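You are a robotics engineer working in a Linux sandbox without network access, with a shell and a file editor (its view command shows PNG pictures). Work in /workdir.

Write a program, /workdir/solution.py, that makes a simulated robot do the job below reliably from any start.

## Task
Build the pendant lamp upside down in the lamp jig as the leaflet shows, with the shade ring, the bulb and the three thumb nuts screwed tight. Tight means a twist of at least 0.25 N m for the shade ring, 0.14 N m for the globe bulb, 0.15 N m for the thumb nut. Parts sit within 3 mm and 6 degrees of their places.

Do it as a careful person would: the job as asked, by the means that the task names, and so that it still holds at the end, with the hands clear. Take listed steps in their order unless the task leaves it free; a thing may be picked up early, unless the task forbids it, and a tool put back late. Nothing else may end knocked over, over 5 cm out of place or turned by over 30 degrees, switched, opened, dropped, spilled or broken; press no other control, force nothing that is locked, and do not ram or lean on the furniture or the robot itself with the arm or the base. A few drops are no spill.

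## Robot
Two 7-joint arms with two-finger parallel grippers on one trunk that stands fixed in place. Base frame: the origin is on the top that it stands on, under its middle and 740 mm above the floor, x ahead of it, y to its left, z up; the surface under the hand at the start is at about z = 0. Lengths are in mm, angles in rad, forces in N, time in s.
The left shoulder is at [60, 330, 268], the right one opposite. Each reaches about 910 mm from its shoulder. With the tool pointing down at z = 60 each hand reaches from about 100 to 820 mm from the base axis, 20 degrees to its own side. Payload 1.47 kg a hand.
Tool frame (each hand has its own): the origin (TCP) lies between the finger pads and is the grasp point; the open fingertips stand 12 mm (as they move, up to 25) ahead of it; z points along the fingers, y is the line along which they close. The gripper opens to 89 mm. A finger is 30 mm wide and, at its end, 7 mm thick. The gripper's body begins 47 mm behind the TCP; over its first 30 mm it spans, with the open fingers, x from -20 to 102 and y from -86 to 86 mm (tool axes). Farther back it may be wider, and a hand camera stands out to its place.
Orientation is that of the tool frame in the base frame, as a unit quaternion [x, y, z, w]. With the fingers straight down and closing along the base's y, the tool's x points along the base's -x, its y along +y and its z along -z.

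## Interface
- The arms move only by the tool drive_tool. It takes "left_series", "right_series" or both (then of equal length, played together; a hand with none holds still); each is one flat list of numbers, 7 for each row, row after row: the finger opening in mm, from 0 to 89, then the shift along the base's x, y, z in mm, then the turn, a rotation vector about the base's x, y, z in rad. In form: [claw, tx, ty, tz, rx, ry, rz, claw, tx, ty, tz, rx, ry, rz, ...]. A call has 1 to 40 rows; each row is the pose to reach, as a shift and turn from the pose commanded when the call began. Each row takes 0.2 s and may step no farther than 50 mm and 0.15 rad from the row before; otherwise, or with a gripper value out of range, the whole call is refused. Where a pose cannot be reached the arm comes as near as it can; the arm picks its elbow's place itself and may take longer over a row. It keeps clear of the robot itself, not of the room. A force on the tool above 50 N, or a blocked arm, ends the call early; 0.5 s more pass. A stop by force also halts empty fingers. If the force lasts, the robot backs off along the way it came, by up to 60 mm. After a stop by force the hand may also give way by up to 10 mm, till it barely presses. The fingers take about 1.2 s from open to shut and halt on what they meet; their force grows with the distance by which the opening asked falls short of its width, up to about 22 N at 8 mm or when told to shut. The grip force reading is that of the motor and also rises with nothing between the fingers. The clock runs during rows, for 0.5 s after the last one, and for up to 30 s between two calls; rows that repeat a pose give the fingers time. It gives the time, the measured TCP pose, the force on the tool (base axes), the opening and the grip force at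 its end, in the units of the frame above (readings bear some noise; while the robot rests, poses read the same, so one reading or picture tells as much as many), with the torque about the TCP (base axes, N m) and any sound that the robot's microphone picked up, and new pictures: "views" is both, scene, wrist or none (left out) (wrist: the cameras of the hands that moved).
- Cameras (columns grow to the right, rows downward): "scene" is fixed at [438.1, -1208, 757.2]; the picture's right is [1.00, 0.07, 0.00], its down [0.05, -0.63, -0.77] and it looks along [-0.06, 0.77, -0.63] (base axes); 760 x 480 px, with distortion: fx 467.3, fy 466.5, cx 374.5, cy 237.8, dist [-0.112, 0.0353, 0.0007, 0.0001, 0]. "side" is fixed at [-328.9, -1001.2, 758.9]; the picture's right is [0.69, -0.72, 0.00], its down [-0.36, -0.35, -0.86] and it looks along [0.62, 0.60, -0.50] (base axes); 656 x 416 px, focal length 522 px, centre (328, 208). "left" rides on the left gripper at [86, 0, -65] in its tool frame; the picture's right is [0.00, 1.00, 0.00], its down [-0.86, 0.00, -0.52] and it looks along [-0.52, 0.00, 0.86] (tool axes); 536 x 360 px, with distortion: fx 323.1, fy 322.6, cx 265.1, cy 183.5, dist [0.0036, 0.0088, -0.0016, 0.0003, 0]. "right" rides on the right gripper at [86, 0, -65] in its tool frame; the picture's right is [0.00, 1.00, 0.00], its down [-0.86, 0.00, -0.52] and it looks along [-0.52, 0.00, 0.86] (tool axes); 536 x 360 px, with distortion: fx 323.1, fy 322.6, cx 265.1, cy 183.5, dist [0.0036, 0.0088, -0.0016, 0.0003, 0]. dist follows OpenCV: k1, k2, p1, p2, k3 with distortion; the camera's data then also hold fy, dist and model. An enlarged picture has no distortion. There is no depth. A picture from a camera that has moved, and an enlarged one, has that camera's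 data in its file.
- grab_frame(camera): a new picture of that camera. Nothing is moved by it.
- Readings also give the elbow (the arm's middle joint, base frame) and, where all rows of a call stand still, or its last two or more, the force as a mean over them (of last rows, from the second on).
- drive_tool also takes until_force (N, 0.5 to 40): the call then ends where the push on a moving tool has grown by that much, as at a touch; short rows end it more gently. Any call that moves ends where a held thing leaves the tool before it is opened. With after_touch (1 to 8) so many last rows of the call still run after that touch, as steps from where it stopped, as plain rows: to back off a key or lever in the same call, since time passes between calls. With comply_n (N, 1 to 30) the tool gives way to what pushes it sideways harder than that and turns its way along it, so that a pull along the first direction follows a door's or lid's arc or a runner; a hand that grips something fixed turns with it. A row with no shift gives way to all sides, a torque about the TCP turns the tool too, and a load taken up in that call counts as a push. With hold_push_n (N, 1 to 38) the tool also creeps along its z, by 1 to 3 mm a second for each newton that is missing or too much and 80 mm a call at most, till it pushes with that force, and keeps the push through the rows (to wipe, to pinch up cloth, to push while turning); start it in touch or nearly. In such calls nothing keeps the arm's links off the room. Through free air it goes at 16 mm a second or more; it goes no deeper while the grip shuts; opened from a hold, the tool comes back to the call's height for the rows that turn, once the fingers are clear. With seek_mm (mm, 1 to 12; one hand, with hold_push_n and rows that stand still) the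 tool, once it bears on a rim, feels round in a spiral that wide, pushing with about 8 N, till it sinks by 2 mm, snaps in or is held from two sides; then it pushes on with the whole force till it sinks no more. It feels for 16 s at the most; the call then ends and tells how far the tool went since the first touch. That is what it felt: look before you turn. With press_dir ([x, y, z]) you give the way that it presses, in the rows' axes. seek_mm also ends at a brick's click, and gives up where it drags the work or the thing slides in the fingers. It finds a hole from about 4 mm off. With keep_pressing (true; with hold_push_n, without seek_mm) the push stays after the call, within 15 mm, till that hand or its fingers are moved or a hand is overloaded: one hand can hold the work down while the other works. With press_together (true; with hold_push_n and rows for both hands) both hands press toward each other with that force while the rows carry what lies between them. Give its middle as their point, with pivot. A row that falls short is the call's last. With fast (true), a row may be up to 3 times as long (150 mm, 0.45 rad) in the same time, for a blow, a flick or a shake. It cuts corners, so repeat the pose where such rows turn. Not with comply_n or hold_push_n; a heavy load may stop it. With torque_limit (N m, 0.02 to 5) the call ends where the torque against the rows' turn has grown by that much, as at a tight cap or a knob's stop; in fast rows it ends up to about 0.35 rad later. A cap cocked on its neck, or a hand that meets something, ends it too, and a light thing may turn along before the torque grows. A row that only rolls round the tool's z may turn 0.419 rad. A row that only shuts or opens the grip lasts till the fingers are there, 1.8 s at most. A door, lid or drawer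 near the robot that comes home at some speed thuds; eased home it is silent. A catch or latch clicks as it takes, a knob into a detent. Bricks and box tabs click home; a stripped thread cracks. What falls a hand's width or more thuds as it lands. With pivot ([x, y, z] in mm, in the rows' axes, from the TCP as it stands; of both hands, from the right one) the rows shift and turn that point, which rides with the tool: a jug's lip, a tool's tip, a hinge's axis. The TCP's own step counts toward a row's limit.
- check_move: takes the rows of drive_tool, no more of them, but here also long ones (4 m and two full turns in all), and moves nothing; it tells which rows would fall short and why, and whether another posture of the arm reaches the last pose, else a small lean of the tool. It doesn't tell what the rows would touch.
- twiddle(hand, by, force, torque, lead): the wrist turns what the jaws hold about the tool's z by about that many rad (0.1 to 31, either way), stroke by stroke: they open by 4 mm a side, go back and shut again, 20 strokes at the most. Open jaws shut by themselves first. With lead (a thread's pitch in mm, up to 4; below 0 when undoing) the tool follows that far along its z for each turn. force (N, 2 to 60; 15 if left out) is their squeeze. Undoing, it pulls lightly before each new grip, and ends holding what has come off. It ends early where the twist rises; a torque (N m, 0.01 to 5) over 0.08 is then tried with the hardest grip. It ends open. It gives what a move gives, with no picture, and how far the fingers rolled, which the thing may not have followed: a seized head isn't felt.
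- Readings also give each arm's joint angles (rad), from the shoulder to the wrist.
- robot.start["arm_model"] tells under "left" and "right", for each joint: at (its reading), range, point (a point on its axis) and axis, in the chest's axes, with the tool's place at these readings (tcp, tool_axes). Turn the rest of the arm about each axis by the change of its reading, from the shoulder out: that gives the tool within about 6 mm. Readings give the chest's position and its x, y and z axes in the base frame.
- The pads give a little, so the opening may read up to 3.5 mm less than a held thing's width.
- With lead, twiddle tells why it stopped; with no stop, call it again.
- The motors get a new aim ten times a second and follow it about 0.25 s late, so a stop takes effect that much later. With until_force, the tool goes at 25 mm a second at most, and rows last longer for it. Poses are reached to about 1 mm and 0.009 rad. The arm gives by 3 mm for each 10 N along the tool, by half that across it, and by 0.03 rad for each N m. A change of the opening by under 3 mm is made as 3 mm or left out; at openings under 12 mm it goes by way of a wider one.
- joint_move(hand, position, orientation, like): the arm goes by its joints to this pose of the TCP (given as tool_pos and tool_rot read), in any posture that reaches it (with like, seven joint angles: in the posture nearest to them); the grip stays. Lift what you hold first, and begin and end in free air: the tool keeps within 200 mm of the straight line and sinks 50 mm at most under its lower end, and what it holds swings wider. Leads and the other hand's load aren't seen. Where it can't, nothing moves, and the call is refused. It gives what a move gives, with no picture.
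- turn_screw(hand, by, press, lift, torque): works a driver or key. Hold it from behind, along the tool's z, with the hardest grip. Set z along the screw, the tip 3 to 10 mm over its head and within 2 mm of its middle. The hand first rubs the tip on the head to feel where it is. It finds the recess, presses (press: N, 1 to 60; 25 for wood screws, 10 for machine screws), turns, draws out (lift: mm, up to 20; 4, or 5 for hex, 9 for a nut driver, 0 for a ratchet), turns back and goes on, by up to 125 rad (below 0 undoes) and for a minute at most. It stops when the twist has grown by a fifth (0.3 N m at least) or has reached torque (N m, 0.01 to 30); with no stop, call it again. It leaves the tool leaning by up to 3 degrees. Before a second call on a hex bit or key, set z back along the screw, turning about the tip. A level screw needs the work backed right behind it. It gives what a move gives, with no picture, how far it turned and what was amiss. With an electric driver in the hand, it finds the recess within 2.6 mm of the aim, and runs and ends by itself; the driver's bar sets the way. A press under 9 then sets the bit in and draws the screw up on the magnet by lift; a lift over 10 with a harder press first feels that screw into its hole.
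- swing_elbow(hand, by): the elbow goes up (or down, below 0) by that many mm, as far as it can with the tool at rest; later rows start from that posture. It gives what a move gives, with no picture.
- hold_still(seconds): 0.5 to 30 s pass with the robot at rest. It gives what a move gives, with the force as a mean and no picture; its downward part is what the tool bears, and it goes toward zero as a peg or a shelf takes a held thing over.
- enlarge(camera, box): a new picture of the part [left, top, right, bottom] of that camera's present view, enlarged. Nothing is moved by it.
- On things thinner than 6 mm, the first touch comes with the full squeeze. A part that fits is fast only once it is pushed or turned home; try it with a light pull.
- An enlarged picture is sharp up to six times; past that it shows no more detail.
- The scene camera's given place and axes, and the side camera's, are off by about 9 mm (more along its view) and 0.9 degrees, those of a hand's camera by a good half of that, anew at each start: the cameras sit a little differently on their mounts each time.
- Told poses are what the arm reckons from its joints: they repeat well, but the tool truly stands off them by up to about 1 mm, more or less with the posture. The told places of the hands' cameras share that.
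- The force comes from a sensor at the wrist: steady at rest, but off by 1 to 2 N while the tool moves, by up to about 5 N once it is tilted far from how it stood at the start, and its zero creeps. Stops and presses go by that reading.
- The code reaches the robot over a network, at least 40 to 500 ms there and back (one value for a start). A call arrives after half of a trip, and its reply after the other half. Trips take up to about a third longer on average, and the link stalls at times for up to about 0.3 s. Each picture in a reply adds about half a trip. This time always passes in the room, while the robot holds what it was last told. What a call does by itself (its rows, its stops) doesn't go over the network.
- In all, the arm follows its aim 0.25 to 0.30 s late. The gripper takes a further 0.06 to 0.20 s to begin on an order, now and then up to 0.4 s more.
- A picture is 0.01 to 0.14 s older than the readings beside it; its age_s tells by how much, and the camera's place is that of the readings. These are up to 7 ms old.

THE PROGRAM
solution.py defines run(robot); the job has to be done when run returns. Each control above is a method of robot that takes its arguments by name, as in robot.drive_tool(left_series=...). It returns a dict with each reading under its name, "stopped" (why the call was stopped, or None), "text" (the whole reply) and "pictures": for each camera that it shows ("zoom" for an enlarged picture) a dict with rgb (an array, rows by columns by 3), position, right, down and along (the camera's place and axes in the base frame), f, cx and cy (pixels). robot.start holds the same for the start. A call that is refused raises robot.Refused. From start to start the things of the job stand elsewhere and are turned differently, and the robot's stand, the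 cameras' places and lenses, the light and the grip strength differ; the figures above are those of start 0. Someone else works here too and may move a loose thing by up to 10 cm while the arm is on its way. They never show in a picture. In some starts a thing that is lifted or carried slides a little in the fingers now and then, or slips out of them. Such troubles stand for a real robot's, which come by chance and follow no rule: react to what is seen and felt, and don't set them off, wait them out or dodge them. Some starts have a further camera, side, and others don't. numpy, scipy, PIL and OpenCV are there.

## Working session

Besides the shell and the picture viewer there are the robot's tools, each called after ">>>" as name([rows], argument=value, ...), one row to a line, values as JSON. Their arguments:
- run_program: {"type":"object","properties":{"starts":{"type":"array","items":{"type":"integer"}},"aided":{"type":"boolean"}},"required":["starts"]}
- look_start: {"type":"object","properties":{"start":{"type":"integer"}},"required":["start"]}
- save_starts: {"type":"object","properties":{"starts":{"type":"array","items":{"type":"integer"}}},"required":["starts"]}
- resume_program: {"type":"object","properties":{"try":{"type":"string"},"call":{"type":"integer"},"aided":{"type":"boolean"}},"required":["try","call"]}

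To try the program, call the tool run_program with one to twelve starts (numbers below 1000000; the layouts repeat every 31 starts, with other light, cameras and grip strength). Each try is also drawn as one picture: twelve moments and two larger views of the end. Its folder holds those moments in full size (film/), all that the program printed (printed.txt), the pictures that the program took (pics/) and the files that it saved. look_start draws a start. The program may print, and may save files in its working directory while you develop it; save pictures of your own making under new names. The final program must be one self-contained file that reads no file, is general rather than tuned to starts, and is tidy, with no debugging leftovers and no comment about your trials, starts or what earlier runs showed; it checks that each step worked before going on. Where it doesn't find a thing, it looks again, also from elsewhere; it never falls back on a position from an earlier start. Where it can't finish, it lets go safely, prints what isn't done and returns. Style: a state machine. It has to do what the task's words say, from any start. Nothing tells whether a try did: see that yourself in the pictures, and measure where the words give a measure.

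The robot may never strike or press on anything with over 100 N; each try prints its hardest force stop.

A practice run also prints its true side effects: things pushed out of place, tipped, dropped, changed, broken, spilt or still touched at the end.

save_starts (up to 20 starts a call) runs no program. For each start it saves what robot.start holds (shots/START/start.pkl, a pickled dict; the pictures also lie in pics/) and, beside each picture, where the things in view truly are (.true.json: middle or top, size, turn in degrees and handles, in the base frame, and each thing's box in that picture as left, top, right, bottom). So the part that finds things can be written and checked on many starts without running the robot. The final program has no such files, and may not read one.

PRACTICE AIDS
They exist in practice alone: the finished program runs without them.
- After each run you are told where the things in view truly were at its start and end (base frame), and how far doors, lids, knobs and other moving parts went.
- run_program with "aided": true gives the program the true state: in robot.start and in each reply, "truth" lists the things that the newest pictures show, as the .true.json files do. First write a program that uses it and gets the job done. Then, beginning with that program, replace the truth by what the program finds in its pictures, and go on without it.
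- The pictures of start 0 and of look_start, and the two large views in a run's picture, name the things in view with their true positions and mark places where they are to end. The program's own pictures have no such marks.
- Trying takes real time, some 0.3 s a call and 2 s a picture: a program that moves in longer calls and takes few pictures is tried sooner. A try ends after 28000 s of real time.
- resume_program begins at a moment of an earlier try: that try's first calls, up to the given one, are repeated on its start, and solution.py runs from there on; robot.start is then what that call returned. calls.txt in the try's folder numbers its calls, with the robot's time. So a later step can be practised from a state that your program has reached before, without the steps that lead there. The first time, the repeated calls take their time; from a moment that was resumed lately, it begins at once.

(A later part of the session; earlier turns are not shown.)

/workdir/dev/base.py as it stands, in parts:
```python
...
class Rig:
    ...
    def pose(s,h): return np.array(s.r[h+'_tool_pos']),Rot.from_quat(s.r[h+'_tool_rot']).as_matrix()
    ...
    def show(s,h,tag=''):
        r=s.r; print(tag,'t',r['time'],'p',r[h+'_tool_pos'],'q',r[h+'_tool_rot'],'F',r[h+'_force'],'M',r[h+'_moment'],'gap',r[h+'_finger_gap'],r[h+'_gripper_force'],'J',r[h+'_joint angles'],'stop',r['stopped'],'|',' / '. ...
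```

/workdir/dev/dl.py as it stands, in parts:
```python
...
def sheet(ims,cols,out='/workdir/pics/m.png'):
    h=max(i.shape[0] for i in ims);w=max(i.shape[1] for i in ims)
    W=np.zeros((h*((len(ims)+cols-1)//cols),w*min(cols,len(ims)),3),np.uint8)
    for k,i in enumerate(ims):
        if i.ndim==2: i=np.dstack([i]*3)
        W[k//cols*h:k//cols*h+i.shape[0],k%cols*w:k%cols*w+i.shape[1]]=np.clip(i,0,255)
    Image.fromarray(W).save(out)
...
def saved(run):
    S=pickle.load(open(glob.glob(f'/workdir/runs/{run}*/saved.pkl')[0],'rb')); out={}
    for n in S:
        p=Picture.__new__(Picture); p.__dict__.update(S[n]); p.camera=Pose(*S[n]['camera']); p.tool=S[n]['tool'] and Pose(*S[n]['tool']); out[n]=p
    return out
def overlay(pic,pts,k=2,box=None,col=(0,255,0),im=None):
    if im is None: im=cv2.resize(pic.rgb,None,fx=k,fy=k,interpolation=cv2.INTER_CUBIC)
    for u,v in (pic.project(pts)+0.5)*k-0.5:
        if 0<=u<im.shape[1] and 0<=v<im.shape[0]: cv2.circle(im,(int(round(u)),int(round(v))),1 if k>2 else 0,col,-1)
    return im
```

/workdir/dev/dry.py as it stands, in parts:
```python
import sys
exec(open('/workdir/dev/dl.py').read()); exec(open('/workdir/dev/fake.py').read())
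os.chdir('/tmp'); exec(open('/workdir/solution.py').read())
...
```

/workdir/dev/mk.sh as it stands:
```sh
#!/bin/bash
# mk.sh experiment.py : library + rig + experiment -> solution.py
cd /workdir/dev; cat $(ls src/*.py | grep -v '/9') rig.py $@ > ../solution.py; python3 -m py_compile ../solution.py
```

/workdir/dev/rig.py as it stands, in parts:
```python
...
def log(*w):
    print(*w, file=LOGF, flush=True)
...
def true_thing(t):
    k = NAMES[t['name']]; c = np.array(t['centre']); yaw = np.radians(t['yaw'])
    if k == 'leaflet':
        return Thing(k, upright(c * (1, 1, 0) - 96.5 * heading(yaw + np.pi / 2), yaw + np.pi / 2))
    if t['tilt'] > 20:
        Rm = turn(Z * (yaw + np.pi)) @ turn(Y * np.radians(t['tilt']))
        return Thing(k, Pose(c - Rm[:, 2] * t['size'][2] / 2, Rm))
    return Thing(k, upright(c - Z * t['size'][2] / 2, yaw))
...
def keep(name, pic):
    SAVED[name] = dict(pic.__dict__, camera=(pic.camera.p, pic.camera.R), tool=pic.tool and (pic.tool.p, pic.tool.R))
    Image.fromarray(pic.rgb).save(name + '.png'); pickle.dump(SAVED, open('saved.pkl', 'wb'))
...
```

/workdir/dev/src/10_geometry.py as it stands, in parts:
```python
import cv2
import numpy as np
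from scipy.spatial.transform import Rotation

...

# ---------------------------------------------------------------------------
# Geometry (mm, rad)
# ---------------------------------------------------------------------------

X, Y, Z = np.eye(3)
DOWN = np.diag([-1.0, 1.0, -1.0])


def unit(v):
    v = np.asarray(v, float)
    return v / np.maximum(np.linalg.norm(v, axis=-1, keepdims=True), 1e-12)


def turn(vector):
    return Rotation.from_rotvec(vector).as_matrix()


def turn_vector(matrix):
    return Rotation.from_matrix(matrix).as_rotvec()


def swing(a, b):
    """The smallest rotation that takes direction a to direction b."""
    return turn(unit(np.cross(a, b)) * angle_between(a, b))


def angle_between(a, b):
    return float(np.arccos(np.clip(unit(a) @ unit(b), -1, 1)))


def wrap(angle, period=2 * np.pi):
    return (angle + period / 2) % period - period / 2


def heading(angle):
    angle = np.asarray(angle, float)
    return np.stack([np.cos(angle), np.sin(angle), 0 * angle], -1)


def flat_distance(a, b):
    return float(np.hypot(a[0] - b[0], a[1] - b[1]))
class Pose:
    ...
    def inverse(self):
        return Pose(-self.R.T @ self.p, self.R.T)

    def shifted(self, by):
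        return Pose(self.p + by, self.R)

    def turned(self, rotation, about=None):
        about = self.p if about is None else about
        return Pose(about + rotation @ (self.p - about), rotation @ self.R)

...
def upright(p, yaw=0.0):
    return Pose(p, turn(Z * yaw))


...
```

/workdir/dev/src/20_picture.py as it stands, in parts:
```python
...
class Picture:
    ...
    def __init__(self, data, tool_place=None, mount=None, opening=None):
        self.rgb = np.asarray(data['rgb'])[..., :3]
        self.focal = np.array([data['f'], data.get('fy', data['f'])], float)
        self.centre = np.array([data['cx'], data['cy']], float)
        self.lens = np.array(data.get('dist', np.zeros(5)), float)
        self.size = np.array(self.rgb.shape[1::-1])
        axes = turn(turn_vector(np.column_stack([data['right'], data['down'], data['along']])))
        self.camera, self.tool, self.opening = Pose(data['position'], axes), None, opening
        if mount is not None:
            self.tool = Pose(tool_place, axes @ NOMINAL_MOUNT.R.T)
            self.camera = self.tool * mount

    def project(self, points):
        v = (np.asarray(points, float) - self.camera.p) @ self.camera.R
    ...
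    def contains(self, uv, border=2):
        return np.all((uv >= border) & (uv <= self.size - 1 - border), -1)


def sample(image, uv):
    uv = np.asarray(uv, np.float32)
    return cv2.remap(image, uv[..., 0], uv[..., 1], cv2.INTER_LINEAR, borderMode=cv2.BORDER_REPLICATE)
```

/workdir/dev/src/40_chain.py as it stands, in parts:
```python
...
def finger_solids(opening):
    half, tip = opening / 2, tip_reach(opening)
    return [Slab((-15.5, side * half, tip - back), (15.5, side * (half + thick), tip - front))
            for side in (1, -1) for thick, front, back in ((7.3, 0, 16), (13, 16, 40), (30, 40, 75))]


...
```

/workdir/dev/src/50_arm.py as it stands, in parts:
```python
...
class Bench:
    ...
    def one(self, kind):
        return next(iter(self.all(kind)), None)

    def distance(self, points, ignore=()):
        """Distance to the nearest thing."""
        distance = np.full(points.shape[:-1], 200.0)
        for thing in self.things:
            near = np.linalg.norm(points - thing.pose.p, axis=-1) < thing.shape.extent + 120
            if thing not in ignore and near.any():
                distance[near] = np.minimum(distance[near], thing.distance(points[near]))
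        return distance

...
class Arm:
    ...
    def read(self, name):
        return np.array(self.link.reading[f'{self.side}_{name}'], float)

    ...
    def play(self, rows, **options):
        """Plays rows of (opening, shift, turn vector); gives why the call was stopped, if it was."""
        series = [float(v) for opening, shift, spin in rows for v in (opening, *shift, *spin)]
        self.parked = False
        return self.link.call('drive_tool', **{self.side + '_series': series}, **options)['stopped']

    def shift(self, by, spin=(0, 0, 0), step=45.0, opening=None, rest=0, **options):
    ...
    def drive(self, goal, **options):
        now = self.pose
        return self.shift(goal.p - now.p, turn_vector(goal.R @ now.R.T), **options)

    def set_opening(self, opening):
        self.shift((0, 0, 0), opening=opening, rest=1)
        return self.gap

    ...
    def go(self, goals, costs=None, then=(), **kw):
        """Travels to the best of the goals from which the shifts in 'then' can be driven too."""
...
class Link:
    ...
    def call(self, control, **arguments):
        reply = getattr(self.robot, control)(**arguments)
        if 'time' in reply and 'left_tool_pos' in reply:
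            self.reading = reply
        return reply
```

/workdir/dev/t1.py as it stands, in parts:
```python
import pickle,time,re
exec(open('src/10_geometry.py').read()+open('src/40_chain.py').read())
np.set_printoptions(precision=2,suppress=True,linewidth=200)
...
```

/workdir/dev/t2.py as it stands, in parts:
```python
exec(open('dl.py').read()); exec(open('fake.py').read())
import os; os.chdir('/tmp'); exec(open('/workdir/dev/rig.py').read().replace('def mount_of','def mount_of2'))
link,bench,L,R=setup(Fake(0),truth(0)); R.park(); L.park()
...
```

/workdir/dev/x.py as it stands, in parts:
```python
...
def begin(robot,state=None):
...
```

View /workdir/pics/m.png

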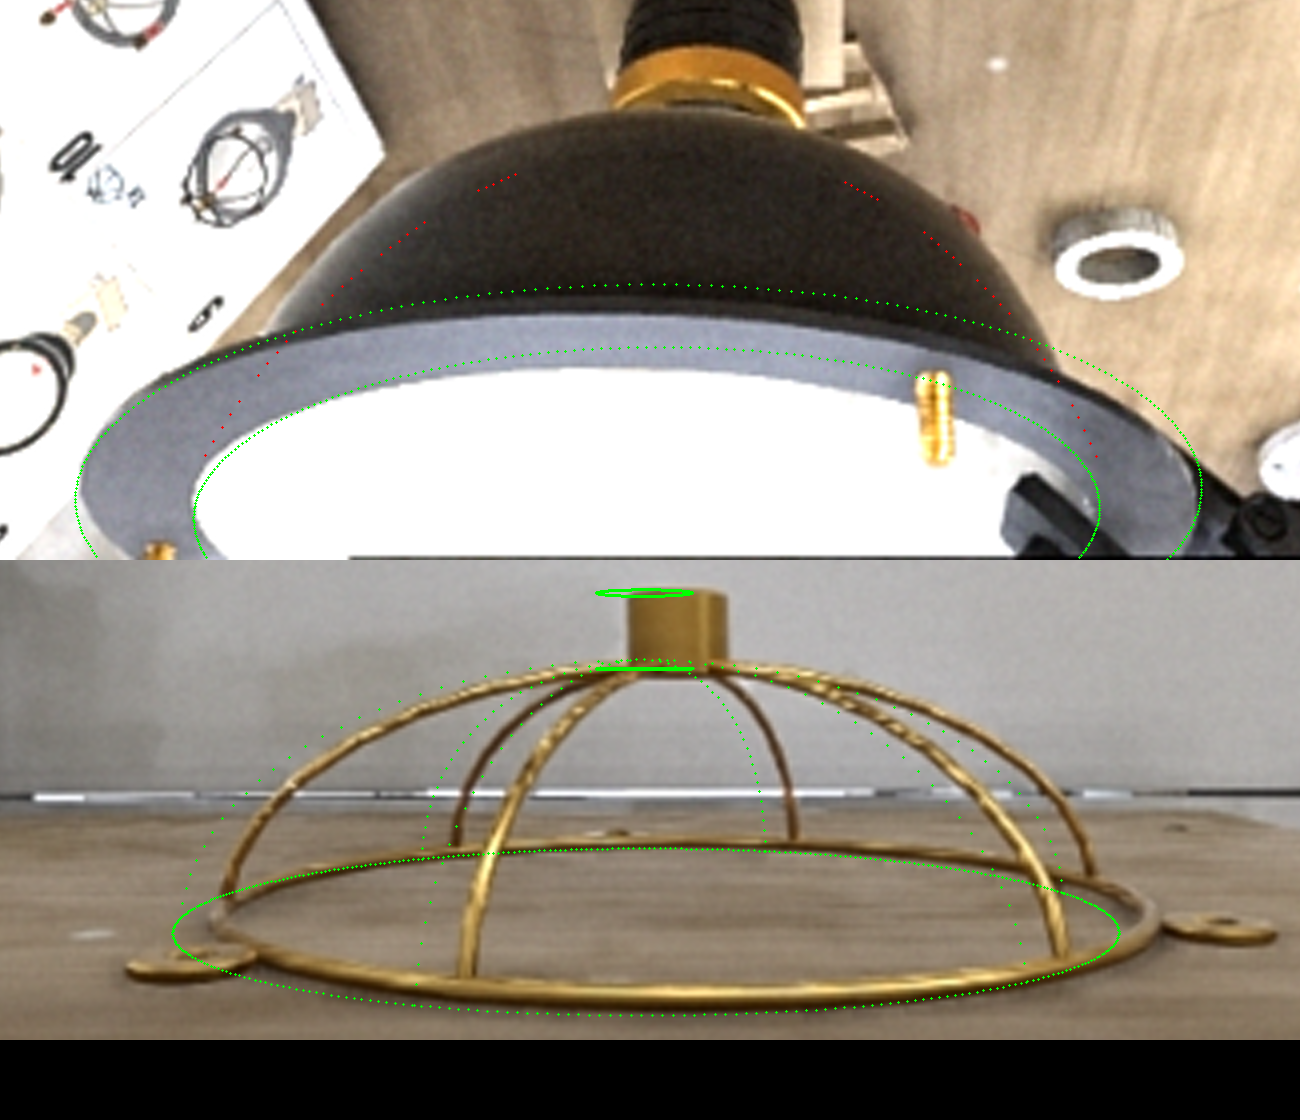

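```bash
cd /workdir/dev; python3 - <<'EOF'
s=open('src/10_geometry.py').read()
a=s.index("# ---------------------------------------------------------------------------\n# Solids")
s=s[:a]+'''# ---------------------------------------------------------------------------
# Solids: each gives a signed distance and the edges that an eye may see
# ---------------------------------------------------------------------------

NOTHING = np.zeros((0, 3))


def around(count):
    return np.linspace(0, 2 * np.pi, count, endpoint=False)


class Lathe:
    """A solid of revolution about z. Rims are (r, z) circles that show; walls are chains whose outlines show."""

    def __init__(self, profile, rims=(), walls=(), at=(0, 0, 0), opaque=True):
        profile, self.rims, self.at = np.array(profile, float), rims, np.array(at, float)
        self.walls = [pair for chain in walls for pair in zip(chain, chain[1:])]
        self.bulky, self.opaque, self.cell = True, opaque, 0.25
        self.low, self.high = np.array([0.0, profile[:, 1].min() - 4]), profile.max(0) + 4
        mask = np.zeros(np.ceil((self.high - self.low) / self.cell).astype(int)[::-1] + 1, np.uint8)
        cv2.fillPoly(mask, [np.round((profile - self.low) / self.cell * 16).astype(np.int32)], 1, shift=4)
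        outside, inside = (cv2.distanceTransform(m, cv2.DIST_L2, 5) for m in (1 - mask, mask))
        self.grid = (outside - np.maximum(inside - 1, 0)) * self.cell
        spokes = heading(around(8 + int(self.high[0] / 8)))
        corners = cv2.approxPolyDP(cv2.convexHull(profile.astype(np.float32)), 1.5, True)[:, 0]
        self.hull = np.vstack([r * spokes + z * Z for r, z in corners if r > 0.25 * (self.high[0] - 4)]) + self.at

    def distance(self, points):
        points = points - self.at
        rz = np.stack([np.hypot(points[..., 0], points[..., 1]), points[..., 2]], -1)
        near = np.clip(rz, self.low, self.high)
        index = np.round((near - self.low) / self.cell).astype(int)
        return self.grid[index[..., 1], index[..., 0]] + np.linalg.norm(rz - near, axis=-1)

    def edges(self, eye):
        eye = eye - self.at
        points, tangents = [NOTHING], [NOTHING]
        for r, z in self.rims:
            angles = around(int(np.clip(3 * r, 24, 120)))
            points.append(r * heading(angles) + z * Z)
            tangents.append(heading(angles + np.pi / 2))
        reach, bearing = np.hypot(eye[0], eye[1]), np.arctan2(eye[1], eye[0])
        for (r0, z0), (r1, z1) in self.walls:
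            dr, dz = r1 - r0, z1 - z0
            cosine = (r0 + dr * (eye[2] - z0) / dz) / max(reach, 1e-6)
            if abs(cosine) < 1:
                count = max(1, int(np.hypot(dr, dz) / 1.5))
                t = (np.arange(count)[:, None] + 0.5) / count
                for out in heading(bearing + np.arccos(cosine) * np.array([1, -1])):
                    points.append((r0 + t * dr) * out + (z0 + t * dz) * Z)
                    tangents.append(np.tile(unit(dr * out + dz * Z), (count, 1)))
        return np.vstack(points) + self.at, np.vstack(tangents)


class Ball:
    bulky = opaque = True

    def __init__(self, at, radius):
        self.at, self.radius = np.array(at, float), radius
        self.hull = self.at + radius * unit([d for d in np.array(list(np.ndindex(3, 3, 3))) - 1 if d.any()])

    def distance(self, points):
        return np.linalg.norm(points - self.at, axis=-1) - self.radius

    def edges(self, eye):
        sight, sine = unit(eye - self.at), self.radius / np.linalg.norm(eye - self.at)
        ring = heading(around(80)) @ swing(Z, sight).T
        return self.at + self.radius * (sine * sight + np.sqrt(1 - sine ** 2) * ring), np.cross(sight, ring)


class Slab:
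    """A box; shows is 'all', 'top' (the edges of its upper face) or None. One that is not solid is a slot."""

    def __init__(self, low, high, shows=None, pose=Pose(), solid=True):
        self.low, self.high = np.minimum(low, high).astype(float), np.maximum(low, high).astype(float)
        self.shows, self.pose, self.bulky, self.opaque = shows, pose, solid, solid
        self.hull = pose(self.low + (self.high - self.low) * np.array(list(np.ndindex(2, 2, 2))))

    def distance(self, points):
        d = np.abs((points - self.pose.p) @ self.pose.R - (self.low + self.high) / 2) - (self.high - self.low) / 2
        return np.linalg.norm(np.maximum(d, 0), axis=-1) + np.minimum(d.max(-1), 0)

    def edges(self, eye):
        points, tangents = [NOTHING], [NOTHING]
        size = self.high - self.low
        for axis in range(3) if self.shows else ():
            count = int(np.clip(size[axis] / 1.5, 2, 30))
            for corner in np.ndindex(2, 2, 2):
                if not corner[axis] and (self.shows == 'all' or corner[2]):
                    steps = np.outer((np.arange(count) + 0.75) / (count + 0.5), np.eye(3)[axis])
                    points.append(self.low + size * (corner + steps))
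                    tangents.append(np.tile(np.eye(3)[axis], (count, 1)))
        return self.pose(np.vstack(points)), np.vstack(tangents) @ self.pose.R.T


class Wire:
    """A thin rod through these points; it shows, but hides nothing."""
    bulky = opaque = False
    hull = NOTHING

    def __init__(self, points, radius):
        self.points, self.tangents, self.radius = (points[1:] + points[:-1]) / 2, unit(np.diff(points, axis=0)), radius

    def edges(self, eye):
        aside = self.radius * unit(np.cross(self.tangents, eye - self.points))
        return np.vstack([self.points + aside, self.points - aside]), np.vstack([self.tangents] * 2)


class Shape:
    def __init__(self, *solids):
        self.solids = solids
        self.hull = np.vstack([solid.hull for solid in solids])
        self.middle = (self.hull.min(0) + self.hull.max(0)) / 2
        self.extent = np.linalg.norm(self.hull - self.middle, axis=1).max() + 2

    def distance(self, points, to_sight=False):
        return np.min([solid.distance(points) for solid in self.solids
                       if (solid.opaque if to_sight else solid.bulky)], 0)

    def edges(self, eye):
        points, tangents = zip(*(solid.edges(eye) for solid in self.solids))
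        return np.vstack(points), np.vstack(tangents)


class Thing:
    def __init__(self, kind, pose, shape=None):
        self.kind, self.pose, self.shape = kind, pose, shape or SHAPES[kind]

    @property
    def middle(self):
        return self.pose(self.shape.middle)

    def distance(self, points, to_sight=False):
        return self.shape.distance((points - self.pose.p) @ self.pose.R, to_sight)
'''
s=s.replace("""    return turn(unit(np.cross(a, b)) * angle_between(a, b))""","""    return turn(unit(np.cross(a, b) + 1e-9 * X) * angle_between(a, b))""")
open('src/10_geometry.py','w').write(s)
s=open('src/50_arm.py').read()
s=s.replace("points - thing.pose.p, axis=-1) < thing.shape.extent + 120","points - thing.middle, axis=-1) < thing.shape.extent + 130")
open('src/50_arm.py','w').write(s)
EOF
cat > src/15_shapes.py <<'EOF'


# ---------------------------------------------------------------------------
# The things on the bench; each frame sits on the axis, at the underside
# ---------------------------------------------------------------------------

def tube(inner, outer, height, bevel=1.0, at=(0, 0, 0)):
    outside = [(outer, bevel), (outer, height - bevel)]
    top = [(outer - bevel, height), (inner + bevel, height), (inner, height - bevel)]
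    return Lathe([(inner, 0), (outer - bevel, 0)] + outside + top, outside + top, [outside] * (height > 8), at)


JIG_TOP, TAB, SOCKET_TOP = 45.0, 30.0, 102.0
SHADE_RIM, STUD_CIRCLE, STUD_TOP = 80.0, 109.0, 94.0
GLOBE, GLOBE_RADIUS = 61.0, 23.0
KNOB_FOOT, KNOB_TOP = 52.0, 69.0
STUDS = STUD_CIRCLE * heading(around(3))
LEAFLET_LEAN = turn(Y * np.radians(35))

BOWL = [(38, 0), (52, 5), (64, 12.5), (75, 22), (84, 34), (91.5, 47.5), (97, 62), (100, 77)]
NECK = [(13, 21), (13.5, 26), (15.5, 34), (19.8, 49)]
ARCH = np.linspace(0.14, np.pi / 2, 22)[:, None]

SHAPES = {
    'jig': Shape(Slab((-45, -40, 0), (45, 40, JIG_TOP), 'top'), Slab((-60, -11, 0), (60, 11, 6)),
                 Slab((-13.8, -3.7, 20), (13.8, 3.7, JIG_TOP), 'top', solid=False)),
    'block': Shape(Slab((-75, -35, 0), (75, 35, 38), 'top')),
    'rest': Shape(Slab((-37.5, -37.5, 0), (37.5, 37.5, 8))),
    'leaflet': Shape(Slab((0, -212, 0), (5, 212, 322), pose=Pose(R=LEAFLET_LEAN)), Slab((0, -212, 0), (200, 212, 5))),
    'socket': Shape(Lathe([(0, TAB), (23.3, TAB), (24.3, 31), (24.3, 35), (23.3, 36), (19, 36), (19, 82), (18, 82), (18, 101),
                           (17, SOCKET_TOP), (14.3, SOCKET_TOP), (13.5, 101), (13.5, 75), (0, 75)],
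                          [(18, 101), (17, SOCKET_TOP), (13.5, 101), (24.3, 35), (24.3, 31), (19, 36)],
                          [[(19, 37), (19, 81)], [(18.3, 84), (18.3, 100)]]),
                    Slab((-13, -3, 0), (13, 3, TAB), 'all')),
    'sleeve': Shape(tube(19.6, 27, 32)),
    'collar': Shape(tube(19.6, 29, 12)),
    'washer': Shape(tube(19.6, 28, 4, 0.6)),
    'ring': Shape(tube(19.4, 28, 14)),
    'nut': Shape(tube(3.3, 11, 16)),
    'bulb': Shape(Ball((0, 0, GLOBE), GLOBE_RADIUS),
                  Lathe([(0, 0), (11, 0), (13, 2)] + NECK + [(0, 49)], [(12, 1), (13, 21)], [[(13, 2)] + NECK])),
    'shade': Shape(Lathe([(19.7, 0)] + BOWL + [(120, 77), (120, 80), (98, 80)] + [(r - 1.6, z + 1.8) for r, z in BOWL[::-1]]
                         + [(19.7, 2)], [(98, 80), (120, 80), (19.7, 2)], [BOWL]),
                   *(Lathe([(0, 80), (3, 80), (3, 93), (2, STUD_TOP), (0, STUD_TOP)], [(2.8, 93.3)], [[(3, 81), (3, 93)]], at)
                     for at in STUDS)),
    'guard': Shape(Lathe([(0, 46), (60, 36), (92, 0), (100, 0), (90, 26), (62, 44), (0, 55)], opaque=False),
                   Lathe([(0, KNOB_FOOT), (12, KNOB_FOOT), (12, 68), (11, KNOB_TOP), (0, KNOB_TOP)],
                         [(12, 68), (11, KNOB_TOP)], [[(12, 55), (12, 68)]]),
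                   Wire(97 * heading(np.linspace(0, 2 * np.pi, 91)) + 1.5 * Z, 2.0),
                   *(Wire(97 * np.sin(ARCH) * heading(a + np.pi / 6) + (1.5 + 52 * np.cos(ARCH)) * Z, 1.5) for a in around(6)),
                   *(tube(3.7, 11, 3, 0.7, at) for at in STUDS)),
}
EOF
python3 - <<'EOF'
s=open('/workdir/dev/src/20_picture.py').read()
s=s[:s.index("def sample(")]
s=s.replace("""            self.camera = self.tool * mount
""","""            self.camera = self.tool * mount
        self.fingers = [] if mount is None else [Thing('fingers', self.tool, Shape(*finger_solids(opening)))]
""")
s+='''    @cached_property
    def tones(self):
        """Brightness and two colour contrasts, on a logarithmic scale."""
        r, g, b = np.log(cv2.GaussianBlur(self.rgb.astype(np.float32), (0, 0), 0.6) + 14).transpose(2, 0, 1)
        return np.dstack([(r + g + b) / 3, 1.2 * (r - g), 0.6 * (r + g) - 1.2 * b])

    def sees(self, points, things):
        """Which points lie in the picture and are hidden neither by these things nor by the fingers."""
        seen = self.contains(self.project(points), 4) & ((points - self.camera.p) @ self.camera.axis > 20)
        rays = unit(self.camera.p - points)
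        for thing in [*things, *self.fingers]:
            along = ((thing.middle - points) * rays).sum(1)
            half = thing.shape.extent ** 2 - ((thing.middle - points) ** 2).sum(1) + along ** 2
            half = np.sqrt(np.maximum(half, 0))
            t, end = np.maximum(along - half, 0.8), np.minimum(along + half, np.linalg.norm(self.camera.p - points, axis=1))
            slack = 1.0 if thing in self.fingers else -0.3
            for _ in range(60):
                live = np.flatnonzero(seen & (t < end))
                if not len(live):
                    break
                free = thing.distance(points[live] + t[live, None] * rays[live], True) - slack
                seen[live[free < 0]] = False
                t[live] += np.maximum(free, 1.0)
        return seen


def sample(image, uv):
    uv = np.asarray(uv, np.float32)
    return cv2.remap(image, uv[..., 0], uv[..., 1], cv2.INTER_LINEAR, borderMode=cv2.BORDER_REPLICATE)


class Freedom:
    """The ways in which a pose is in doubt: spreads of shifts (mm) and turns (rad) in the axes of a frame."""

    def __init__(self, frame, shifts, turns=(0, 0, 0)):
        spreads = np.array([*shifts, *turns], float)
        self.pivot = frame.p
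        self.twists = (np.kron(np.eye(2), frame.R.T) * spreads[:, None])[spreads > 0]

    def moved(self, pose, amounts):
        twist = amounts @ self.twists
        return pose.turned(turn(twist[3:]), self.pivot).shifted(twist[:3])


STEP = 0.5


def edge_evidence(picture, thing, poses, others, reach):
    """For each visible edge point of the thing at poses[0]: how much the picture looks like an edge at offsets
    across it, and by how many pixels each of the further poses moves it."""
    local, tangents = thing.shape.edges(poses[0].inverse()(picture.camera.p))
    seen = picture.sees(poses[0](local), [Thing(thing.kind, poses[0], thing.shape), *others])
    offsets = np.arange(-reach - 1, reach + 1.1, STEP)
    if not seen.any():
        return np.zeros((0, len(offsets) - 4)), np.zeros((0, len(poses) - 1))
    local, tangents = local[seen], tangents[seen]
    uv = picture.project(poses[0](local))
    along = unit(picture.project(poses[0](local + 0.1 * tangents)) - uv)
    across = along[:, ::-1] * (1, -1)
    lines = uv[:, None] + offsets[:, None] * across[:, None]
    tones = sum(sample(picture.tones, lines + k * along[:, None]) for k in (-1.2, 0, 1.2)) / 3
    slope = np.linalg.norm(tones[:, 3:-1] - tones[:, 1:-3], axis=-1)
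    evidence = slope / (ndimage.maximum_filter1d(slope, 9, axis=1) + 0.06)
    moves = [((picture.project(pose(local)) - uv) * across).sum(1) for pose in poses[1:]]
    return evidence ** 2, np.column_stack(moves)


def fit(thing, pictures, freedom, others=()):
    """The pose within the freedom at which the thing's edges show best, how well they do, and how many were seen."""
    count = len(freedom.twists)
    amounts, spread = np.zeros(count), np.eye(count)
    random = np.random.default_rng(0)
    others = [other for other in others if other is not thing]
    for reach in (40, 8, 4):
        poses = [freedom.moved(thing.pose, amounts + 0.02 * way) for way in np.vstack([np.zeros(count), np.eye(count)])]
        evidence, moves = (np.vstack(part) for part in zip(*(edge_evidence(p, thing, poses, others, reach) for p in pictures)))
        if len(evidence) < 12:
            return thing.pose, 0.0, len(evidence)
        moves, rows, centre = moves / 0.02, np.arange(len(evidence)), amounts
        mean_square = moves.T @ moves / len(moves)
        for width in {40: (16, 9, 5, 3), 8: (2.5, 1.4, 0.8), 4: (0.6, 0.3, 0.15)}[reach]:
            spread = np.linalg.cholesky(np.linalg.inv(mean_square / width ** 2 + np.eye(count) * max(0.5, 2 / width)))
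            widest = np.sqrt(np.diag(spread.T @ mean_square @ spread)).max()
            smooth = ndimage.gaussian_filter1d(evidence, max(0.3, 0.1 * widest * min(count, 4) ** 0.5) / STEP, axis=1)
            smooth /= np.sqrt(np.maximum(smooth.max(1, keepdims=True), 0.3))
            tries = amounts + np.vstack([np.zeros(count), random.standard_normal((250 * count, count)) @ spread.T])
            index = np.clip(((tries - centre) @ moves.T + reach) / STEP, 0, evidence.shape[1] - 1.001)
            low = index.astype(int)
            scores = (smooth[rows, low] * (1 + low - index) + smooth[rows, low + 1] * (index - low)).mean(1)
            scores -= 0.5 * (tries ** 2).sum(1) / (1.5 * len(rows) + 60)
            amounts = tries[np.argsort(-scores)[:1 if width > 1 else 6]].mean(0)
    index = np.round(((amounts - centre) @ moves.T + reach) / STEP).astype(int).clip(0, evidence.shape[1] - 1)
    return freedom.moved(thing.pose, amounts), float(ndimage.maximum_filter1d(evidence, 3, axis=1)[rows, index].mean()), len(rows)
'''
open('/workdir/dev/src/20_picture.py','w').write(s)
s=open('/workdir/dev/src/10_geometry.py').read()
s=s.replace("import cv2\nimport numpy as np\n","from functools import cached_property\n\nimport cv2\nimport numpy as np\nfrom scipy import ndimage\n")
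open('/workdir/dev/src/10_geometry.py','w').write(s)
s=open('/workdir/dev/dl.py').read()
s=s.replace("out[n]=p\n","out[n]=p; p.fingers=[Thing('fingers',p.tool,Shape(*finger_solids(p.opening)))] if p.tool else []; p.__dict__.pop('tones',None)\n")
s+='''def show(pic,things,others=(),k=3,gain=1.3,crop=True,pad=12):
    im=cv2.resize(np.clip(pic.rgb*gain,0,255).astype(np.uint8),None,fx=k,fy=k,interpolation=cv2.INTER_CUBIC); al=[]
    for t in things:
        e,_=t.shape.edges(t.pose.inverse()(pic.camera.p)); e=t.pose(e); e=e[pic.sees(e,[*things,*others])]; al.append(e); overlay(pic,e,k,im=im)
    al=np.vstack(al)
    if crop and len(al):
        uv=pic.project(al); a=np.maximum(uv.min(0)-pad,0).astype(int); b=(uv.max(0)+pad).astype(int); im=im[a[1]*k:b[1]*k,a[0]*k:b[0]*k]
    return im[::-1,::-1]
'''
open('/workdir/dev/dl.py','w').write(s)
s=open('/workdir/dev/rig.py').read()
s=s.replace("SAVED[name] = dict(pic.__dict__,","SAVED[name] = dict({k: v for k, v in pic.__dict__.items() if k not in ('tones', 'fingers', 'colours')},")
s=s.replace("    if t['tilt'] > 20:","    if k in ('shade', 'guard'):\n        yaw += np.pi / 2; c = c - heading(yaw) * (10 if k == 'guard' else 0); c[2] = t['size'][2] / 2 if c[2] < 50 else c[2]\n    if t['tilt'] > 20:")
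open('/workdir/dev/rig.py','w').write(s)
EOF
cat > t5.py <<'EOF'
exec(open('dl.py').read())
S=saved('018'); ims=[]
t=Thing('shade',Pose((408,-131,123.3),turn(Z*np.radians(148+90))))
t0=time.time(); t.pose,q,n=fit(t,[S['shade_side'],S['shade_above']],Freedom(Pose(t.pose((0,0,60))),(3,3,3),(.04,.04,.03))); print(t.pose.p,t.pose.axis,np.degrees(t.pose.yaw),q,n,time.time()-t0)
ims+=[show(S[k],[t],k=3,gain=1.8) for k in('shade_side','shade_above')]
g=saved('019'); G=Thing('guard',upright(np.array([572,-631,0])-10*heading(np.radians(129)),np.radians(129)))
G.pose,q,n=fit(G,[g[k] for k in g if k.startswith('guard') and k!='guard_side'],Freedom(G.pose,(2,2,.5),(0,0,.03))); print(G.pose.p,np.degrees(G.pose.yaw),q,n)
ims+=[show(g['guard_side'],[G],k=3),np.hstack([show(g[k],[G],k=1,crop=False)[:,60:460] for k in('guard_eye1','guard_knob')])]
sheet(ims,2)
EOF
python3 t5.py
```

```text
[ 407.77 -133.89  122.45] [-0.    0.04  1.  ] -125.5910956637979 0.49738991260528564 351 0.16782426834106445
[ 578.38 -637.95    1.18] 128.64739227707477 0.4428389072418213 1601
```

View /workdir/pics/m.png

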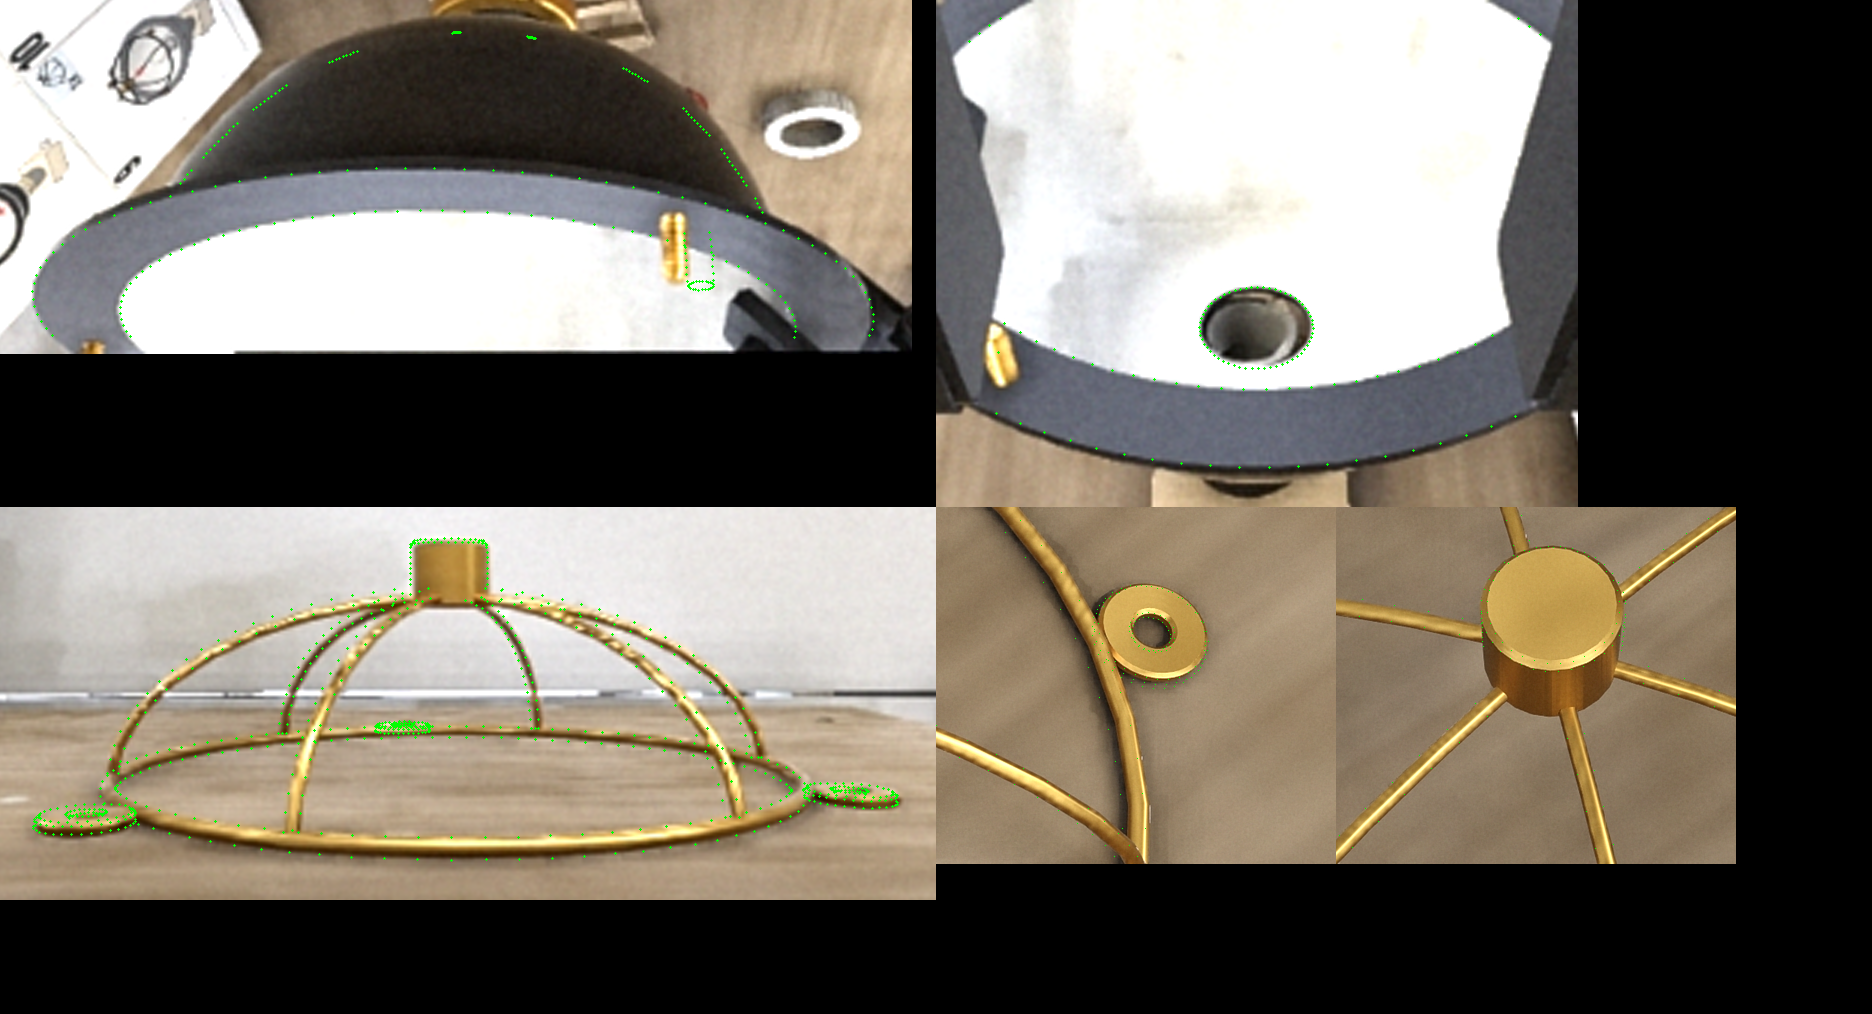

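```bash
cd /workdir/dev
cat > e7.py <<'EOF'
ST='/workdir/runs/016_start0/stack.pkl'
def slant(sh,a,al,deep,flip):
    out=heading(a); z=-out*np.sin(al)-Z*np.cos(al); x=np.cross(Z,out)*flip
    return Pose(sh.pose.p+109*out+78.5*Z+deep*z,np.c_[x,np.cross(z,x),z])
def shade_truth():
    t=[t for t in link.call('grab_frame',camera='scene')['truth'] if t['name']=='dome shade'][0]; return t
def run(robot):
    begin(robot,ST); sh=bench.one('shade'); R.parked=True; L.set_opening(44)
    t=dict(centre=[530,261,47],yaw=-130)
    for al,deep,off in VARS:
        sh.pose=upright(np.array(t['centre'])*(1,1,0),np.radians(t['yaw']+90))
        g=slant(sh,sh.pose.yaw+np.radians(-60+off),np.radians(al),deep,1); pre=g.shifted(-50*g.axis)
        if al==VARS[0][0] and deep==VARS[0][1] and off==VARS[0][2]: L.go([pre])
        else: L.drive(pre)
        L.drive(g,step=15); L.drive(g); L.set_opening(0); p0=L.pose; c0=np.array(t['centre']); m0=L.moment
        lost=L.shift(Z*35,step=8,rest=2); t1=shade_truth(); d1=np.array(t1['centre'])-c0-(L.pose.p-p0.p); gap=L.gap
        rows=[(0,np.array(v),(0,0,0)) for v in [(0,0,30),(0,0,0),(0,0,30),(0,0,0),(30,0,0),(-30,0,0),(30,0,0),(0,0,0),(0,30,0),(0,-20,0),(0,0,0)]*2] 
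        rows=[(0,v*0.8,r) for _,v,r in rows]
        lost2=lost or L.play(rows); t2=shade_truth(); d2=np.array(t2['centre'])-c0-(L.pose.p-p0.p)
        log('RESULT',al,deep,off,'M',m0,'gap',gap,'lift',d1.round(),t1['tilt'],t1['yaw']-t['yaw'],'shake',d2.round(),t2['tilt'],t2['yaw']-t['yaw'],'gap',L.gap,bool(lost),bool(lost2))
        if not lost2:
            back=np.clip(np.array([530,261,0])-np.array(t2['centre'])*(1,1,0),-25,25); L.shift(back,np.radians(-130-t2['yaw'])*Z); L.shift(-Z*45,step=8,until_force=3)
        L.set_opening(44); L.shift(-50*L.pose.axis,step=15,rest=5); t=shade_truth()
VARS=[(50,4.5,0),(55,4.5,0),(60,2,0),(55,0,0),(70,0,0),(50,9,0),(45,9,0),(42,11,0),(50,4.5,8),(50,4.5,15),(55,3,-10),(45,9,12)]
EOF
./mk.sh x.py e7.py
```

```text
(no output)
```

>>> resume_program(try="016_start0", call=99, aided=true)

```text
start 0: the program ran to its end; ended at 392 s after 157 calls; force stops 0; side effects: none; picture: runs/020_start0/film.png
truly, at the start (base frame, mm): lamp socket middle [387.0, -407.0, 51.0], turned -43.0 degrees; neck sleeve middle [492.0, -92.0, 16.0], turned -145.0 degrees; brass collar middle [132.0, -182.0, 6.0], turned -63.0 degrees; dome shade middle [530.0, 261.0, 47.0], turned -130.0 degrees; heat washer middle [384.0, -11.0, 17.0], turned -72.0 degrees; wire guard middle [572.0, -631.0, 34.0], turned 39.0 degrees; shade ring middle [241.0, 95.0, 7.0], turned -123.0 degrees; globe bulb middle [311.0, -187.0, 20.0], turned 36.0 degrees; thumb nut middle [345.0, -131.0, 8.0], turned 23.0 degrees; thumb nut middle [319.0, -385.0, 8.0], turned 21.0 degrees; thumb nut middle [483.0, -176.0, 8.0], turned 51.0 degrees; socket block middle [485.0, -310.0, 19.0], turned -90.0 degrees; washer rest middle [384.0, -11.0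, 8.0], turned -72.0 degrees; lamp leaflet middle [663.0, -188.0, 133.0], turned -87.0 degrees
truly, at the end (base frame, mm): lamp socket middle [405.0, -129.0, 66.0], turned -91.0 degrees; neck sleeve middle [405.0, -128.0, 67.0], turned -150.0 degrees; brass collar middle [405.0, -130.0, 89.0], turned -42.0 degrees; dome shade middle [506.0, 264.0, 47.0], turned -130.0 degrees; heat washer middle [331.0, 89.0, 2.0], turned -73.0 degrees; wire guard middle [572.0, -631.0, 34.0], turned 39.0 degrees; shade ring middle [241.0, 95.0, 7.0], turned -123.0 degrees; globe bulb middle [341.0, -302.0, 20.0], turned 35.0 degrees; thumb nut middle [301.0, -570.0, 8.0], turned 23.0 degrees; thumb nut middle [319.0, -385.0, 8.0], turned 21.0 degrees; thumb nut middle [231.0, -530.0, 8.0], turned 53.0 degrees; washer rest middle [384.0, -12.0, 8.0], turned -72.0 degrees; lamp leaflet middle [663.0, -188.0, 133.0], turned -87.0 degrees; socket block middle [485.0, -310.0, 19.0], turned -90.0 degrees
```

```bash
cd /workdir; R=$(ls -d runs/*|tail -1); grep RESULT $R/log.txt; grep -E 'stopped|reach' $R/log.txt | grep -v until_force | cut -c1-220
```

```text
RESULT 50 4.5 0 M [-0.41 -0.01 -0.11] gap 16.3 lift [-1.  2.  6.] 4 0.0 shake [1. 2. 6.] 4 0.0 gap 16.3 False False
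RESULT 55 4.5 0 M [-0.47  0.01 -0.11] gap 17.0 lift [0. 6. 6.] 4 0.0 shake [ -6.  11. -29.] 10 4.0 gap 10.4 False False
RESULT 60 2 0 M [-0.35 -0.03 -0.11] gap 9.2 lift [ -1.   3. -27.] 11 0.0 shake [ -1.   9. -29.] 10 0.0 gap 8.1 False False
RESULT 55 0 0 M [-0.27 -0.09 -0.15] gap 10.7 lift [ -0.  -1. -26.] 12 0.0 shake [ 13.   7. -27.] 10 -6.0 gap 8.9 False False
RESULT 70 0 0 M [-0.03 -0.07 -0.16] gap 5.2 lift [  1.   2. -24.] 12 0.0 shake [  3.   3. -24.] 12 -1.0 gap 5.2 False False
RESULT 50 9 0 M [-0.31 -0.02 -0.09] gap 16.6 lift [1. 5. 9.] 7 0.0 shake [ 1.  4. 10.] 7 0.0 gap 16.6 False False
RESULT 45 9 0 M [-0.34 -0.03 -0.09] gap 17.0 lift [-0.  2.  4.] 3 0.0 shake [0. 3. 4.] 3 0.0 gap 17.0 False False
RESULT 42 11 0 M [-0.37  0.01 -0.05] gap 16.3 lift [-2.  1.  4.] 2 0.0 shake [-1.  1.  4.] 3 0.0 gap 16.3 False False
RESULT 50 4.5 8 M [-0.32 -0.05 -0.11] gap 18.5 lift [-0.  3.  9.] 5 0.0 shake [0. 2. 9.] 5 0.0 gap 18.5 False False
RESULT 50 4.5 15 M [-0.28 -0.11 -0.12] gap 17.8 lift [0. 4. 7.] 4 0.0 shake [-0.  3.  7.] 4 0.0 gap 17.8 False False
RESULT 55 3 -10 M [-0.31  0.05 -0.11] gap 12.6 lift [  2.   4. -28.] 11 0.0 shake [ 22.   9. -30.] 9 -9.0 gap 8.1 False False
RESULT 45 9 12 M [-0.31 -0.04 -0.11] gap 18.9 lift [0. 2. 5.] 3 0.0 shake [1. 1. 5.] 3 0.0 gap 19.2 False False
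```

```bash
cd /workdir/dev
cat > t5.py <<'EOF'
exec(open('dl.py').read())
S=saved('018'); H=saved('017')
def shade(r0,R,top,n=14):
    th=np.linspace(0.05,np.pi/2,n); B=[(r0+(R-r0)*np.sin(t),top*(1-np.cos(t))) for t in th]; B=[b for b in B if b[1]<74]+[(R,77)]
    prof=[(19.7,0)]+B+[(120,77),(120,80),(98,80)]+[(r-1.6,z+1.8) for r,z in B[::-1]]+[(19.7,2)]
    return Shape(Lathe(prof,(),[B]))
t=Thing('shade',Pose((408,-131,123.3),turn(Z*np.radians(148+90))))
t.pose,q,n=fit(t,[S['shade_side'],S['shade_above']],Freedom(Pose(t.pose((0,0,60))),(3,3,3),(.04,.04,0)))
h=Thing('shade',Pose((530,262,126),turn(X*0.045)@turn(Z*np.radians(-40))))
h.pose,q,n=fit(h,[S['shade_held']],Freedom(Pose(h.pose((0,0,60))),(2,2,2),(.03,.03,0))); print(h.pose((0,0,47)),h.pose.axis,q,n)
res=[]
for r0 in(26,29,32,35,38,41):
  for R in(99.5,100,100.5,101):
    for top in(77,80):
      sp=shade(r0,R,top); sc=[]
      for th,p in((t,S['shade_side']),(h,S['shade_held'])):
        e,m=edge_evidence(p,Thing('s',th.pose,sp),[th.pose]*2,[],4); sc.append(e[:,7:10].max(1).mean())
      res.append((sum(sc),r0,R,top,np.round(sc,2)))
for r in sorted(res,key=lambda r:-r[0])[:6]: print(r)
import pickle
log=pickle.load(open(glob.glob('/workdir/runs/005_start0/*.pkl')[0],'rb')) if glob.glob('/workdir/runs/005_start0/*.pkl') else None
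print(os.listdir('/workdir/runs/005_start0'))
b=Thing('bulb',Pose()); Rm=turn(Z*np.radians(215))@turn(Y*np.radians(79)); b.pose=Pose(np.array([341,-302,19.5])-42*Rm[:,2],Rm)
b.pose,q,n=fit(b,[S['shade_side'],S['shade_above'],H['shade_side']],Freedom(Pose(b.middle),(2,2,.5),(0,0,.05))); print(b.middle,b.pose.axis,q,n)
sheet([show(S['shade_held'],[h],k=2,gain=2),show(H['shade_side'],[b],k=7,gain=1)],2)
EOF
python3 t5.py
```

```text
[530.52 262.14 171.68] [-0.02 -0.05  1.  ] 0.5318534970283508 178
(np.float32(1.0690742), 41, 99.5, 80, array([0.52, 0.55], dtype=float32))
(np.float32(0.9737645), 41, 100, 80, array([0.46, 0.51], dtype=float32))
(np.float32(0.91629446), 38, 100, 80, array([0.47, 0.45], dtype=float32))
(np.float32(0.88870156), 38, 99.5, 77, array([0.5 , 0.39], dtype=float32))
(np.float32(0.88195), 38, 100.5, 80, array([0.48, 0.4 ], dtype=float32))
(np.float32(0.83001375), 41, 100.5, 80, array([0.41, 0.42], dtype=float32))
['guard_a3.png', 'guard_a.png', 'film', 'sleeve_b.png', 'socket_a.png', 'bulb_b.png', 'guard_b.png', 'block_a.png', 'calls.txt', 'shade_b.png', 'solution.py', 'nut_b.png', 'washer_b.png', 'ring_a.png', 'bulb_a.png', 'guard_a2.png', 'printed.txt', 'washer_a.png', 'jig_a.png', 'socket_b.png', 'sleeve_a.png', 'ring_b.png', 'pics', 'shade_a.png', 'jig_b.png', 'nut_a.png', 'block_b.png', 'film.png']
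[ 341.45 -302.25   20.31] [-0.81 -0.56  0.19] 0.5477896928787231 464
```

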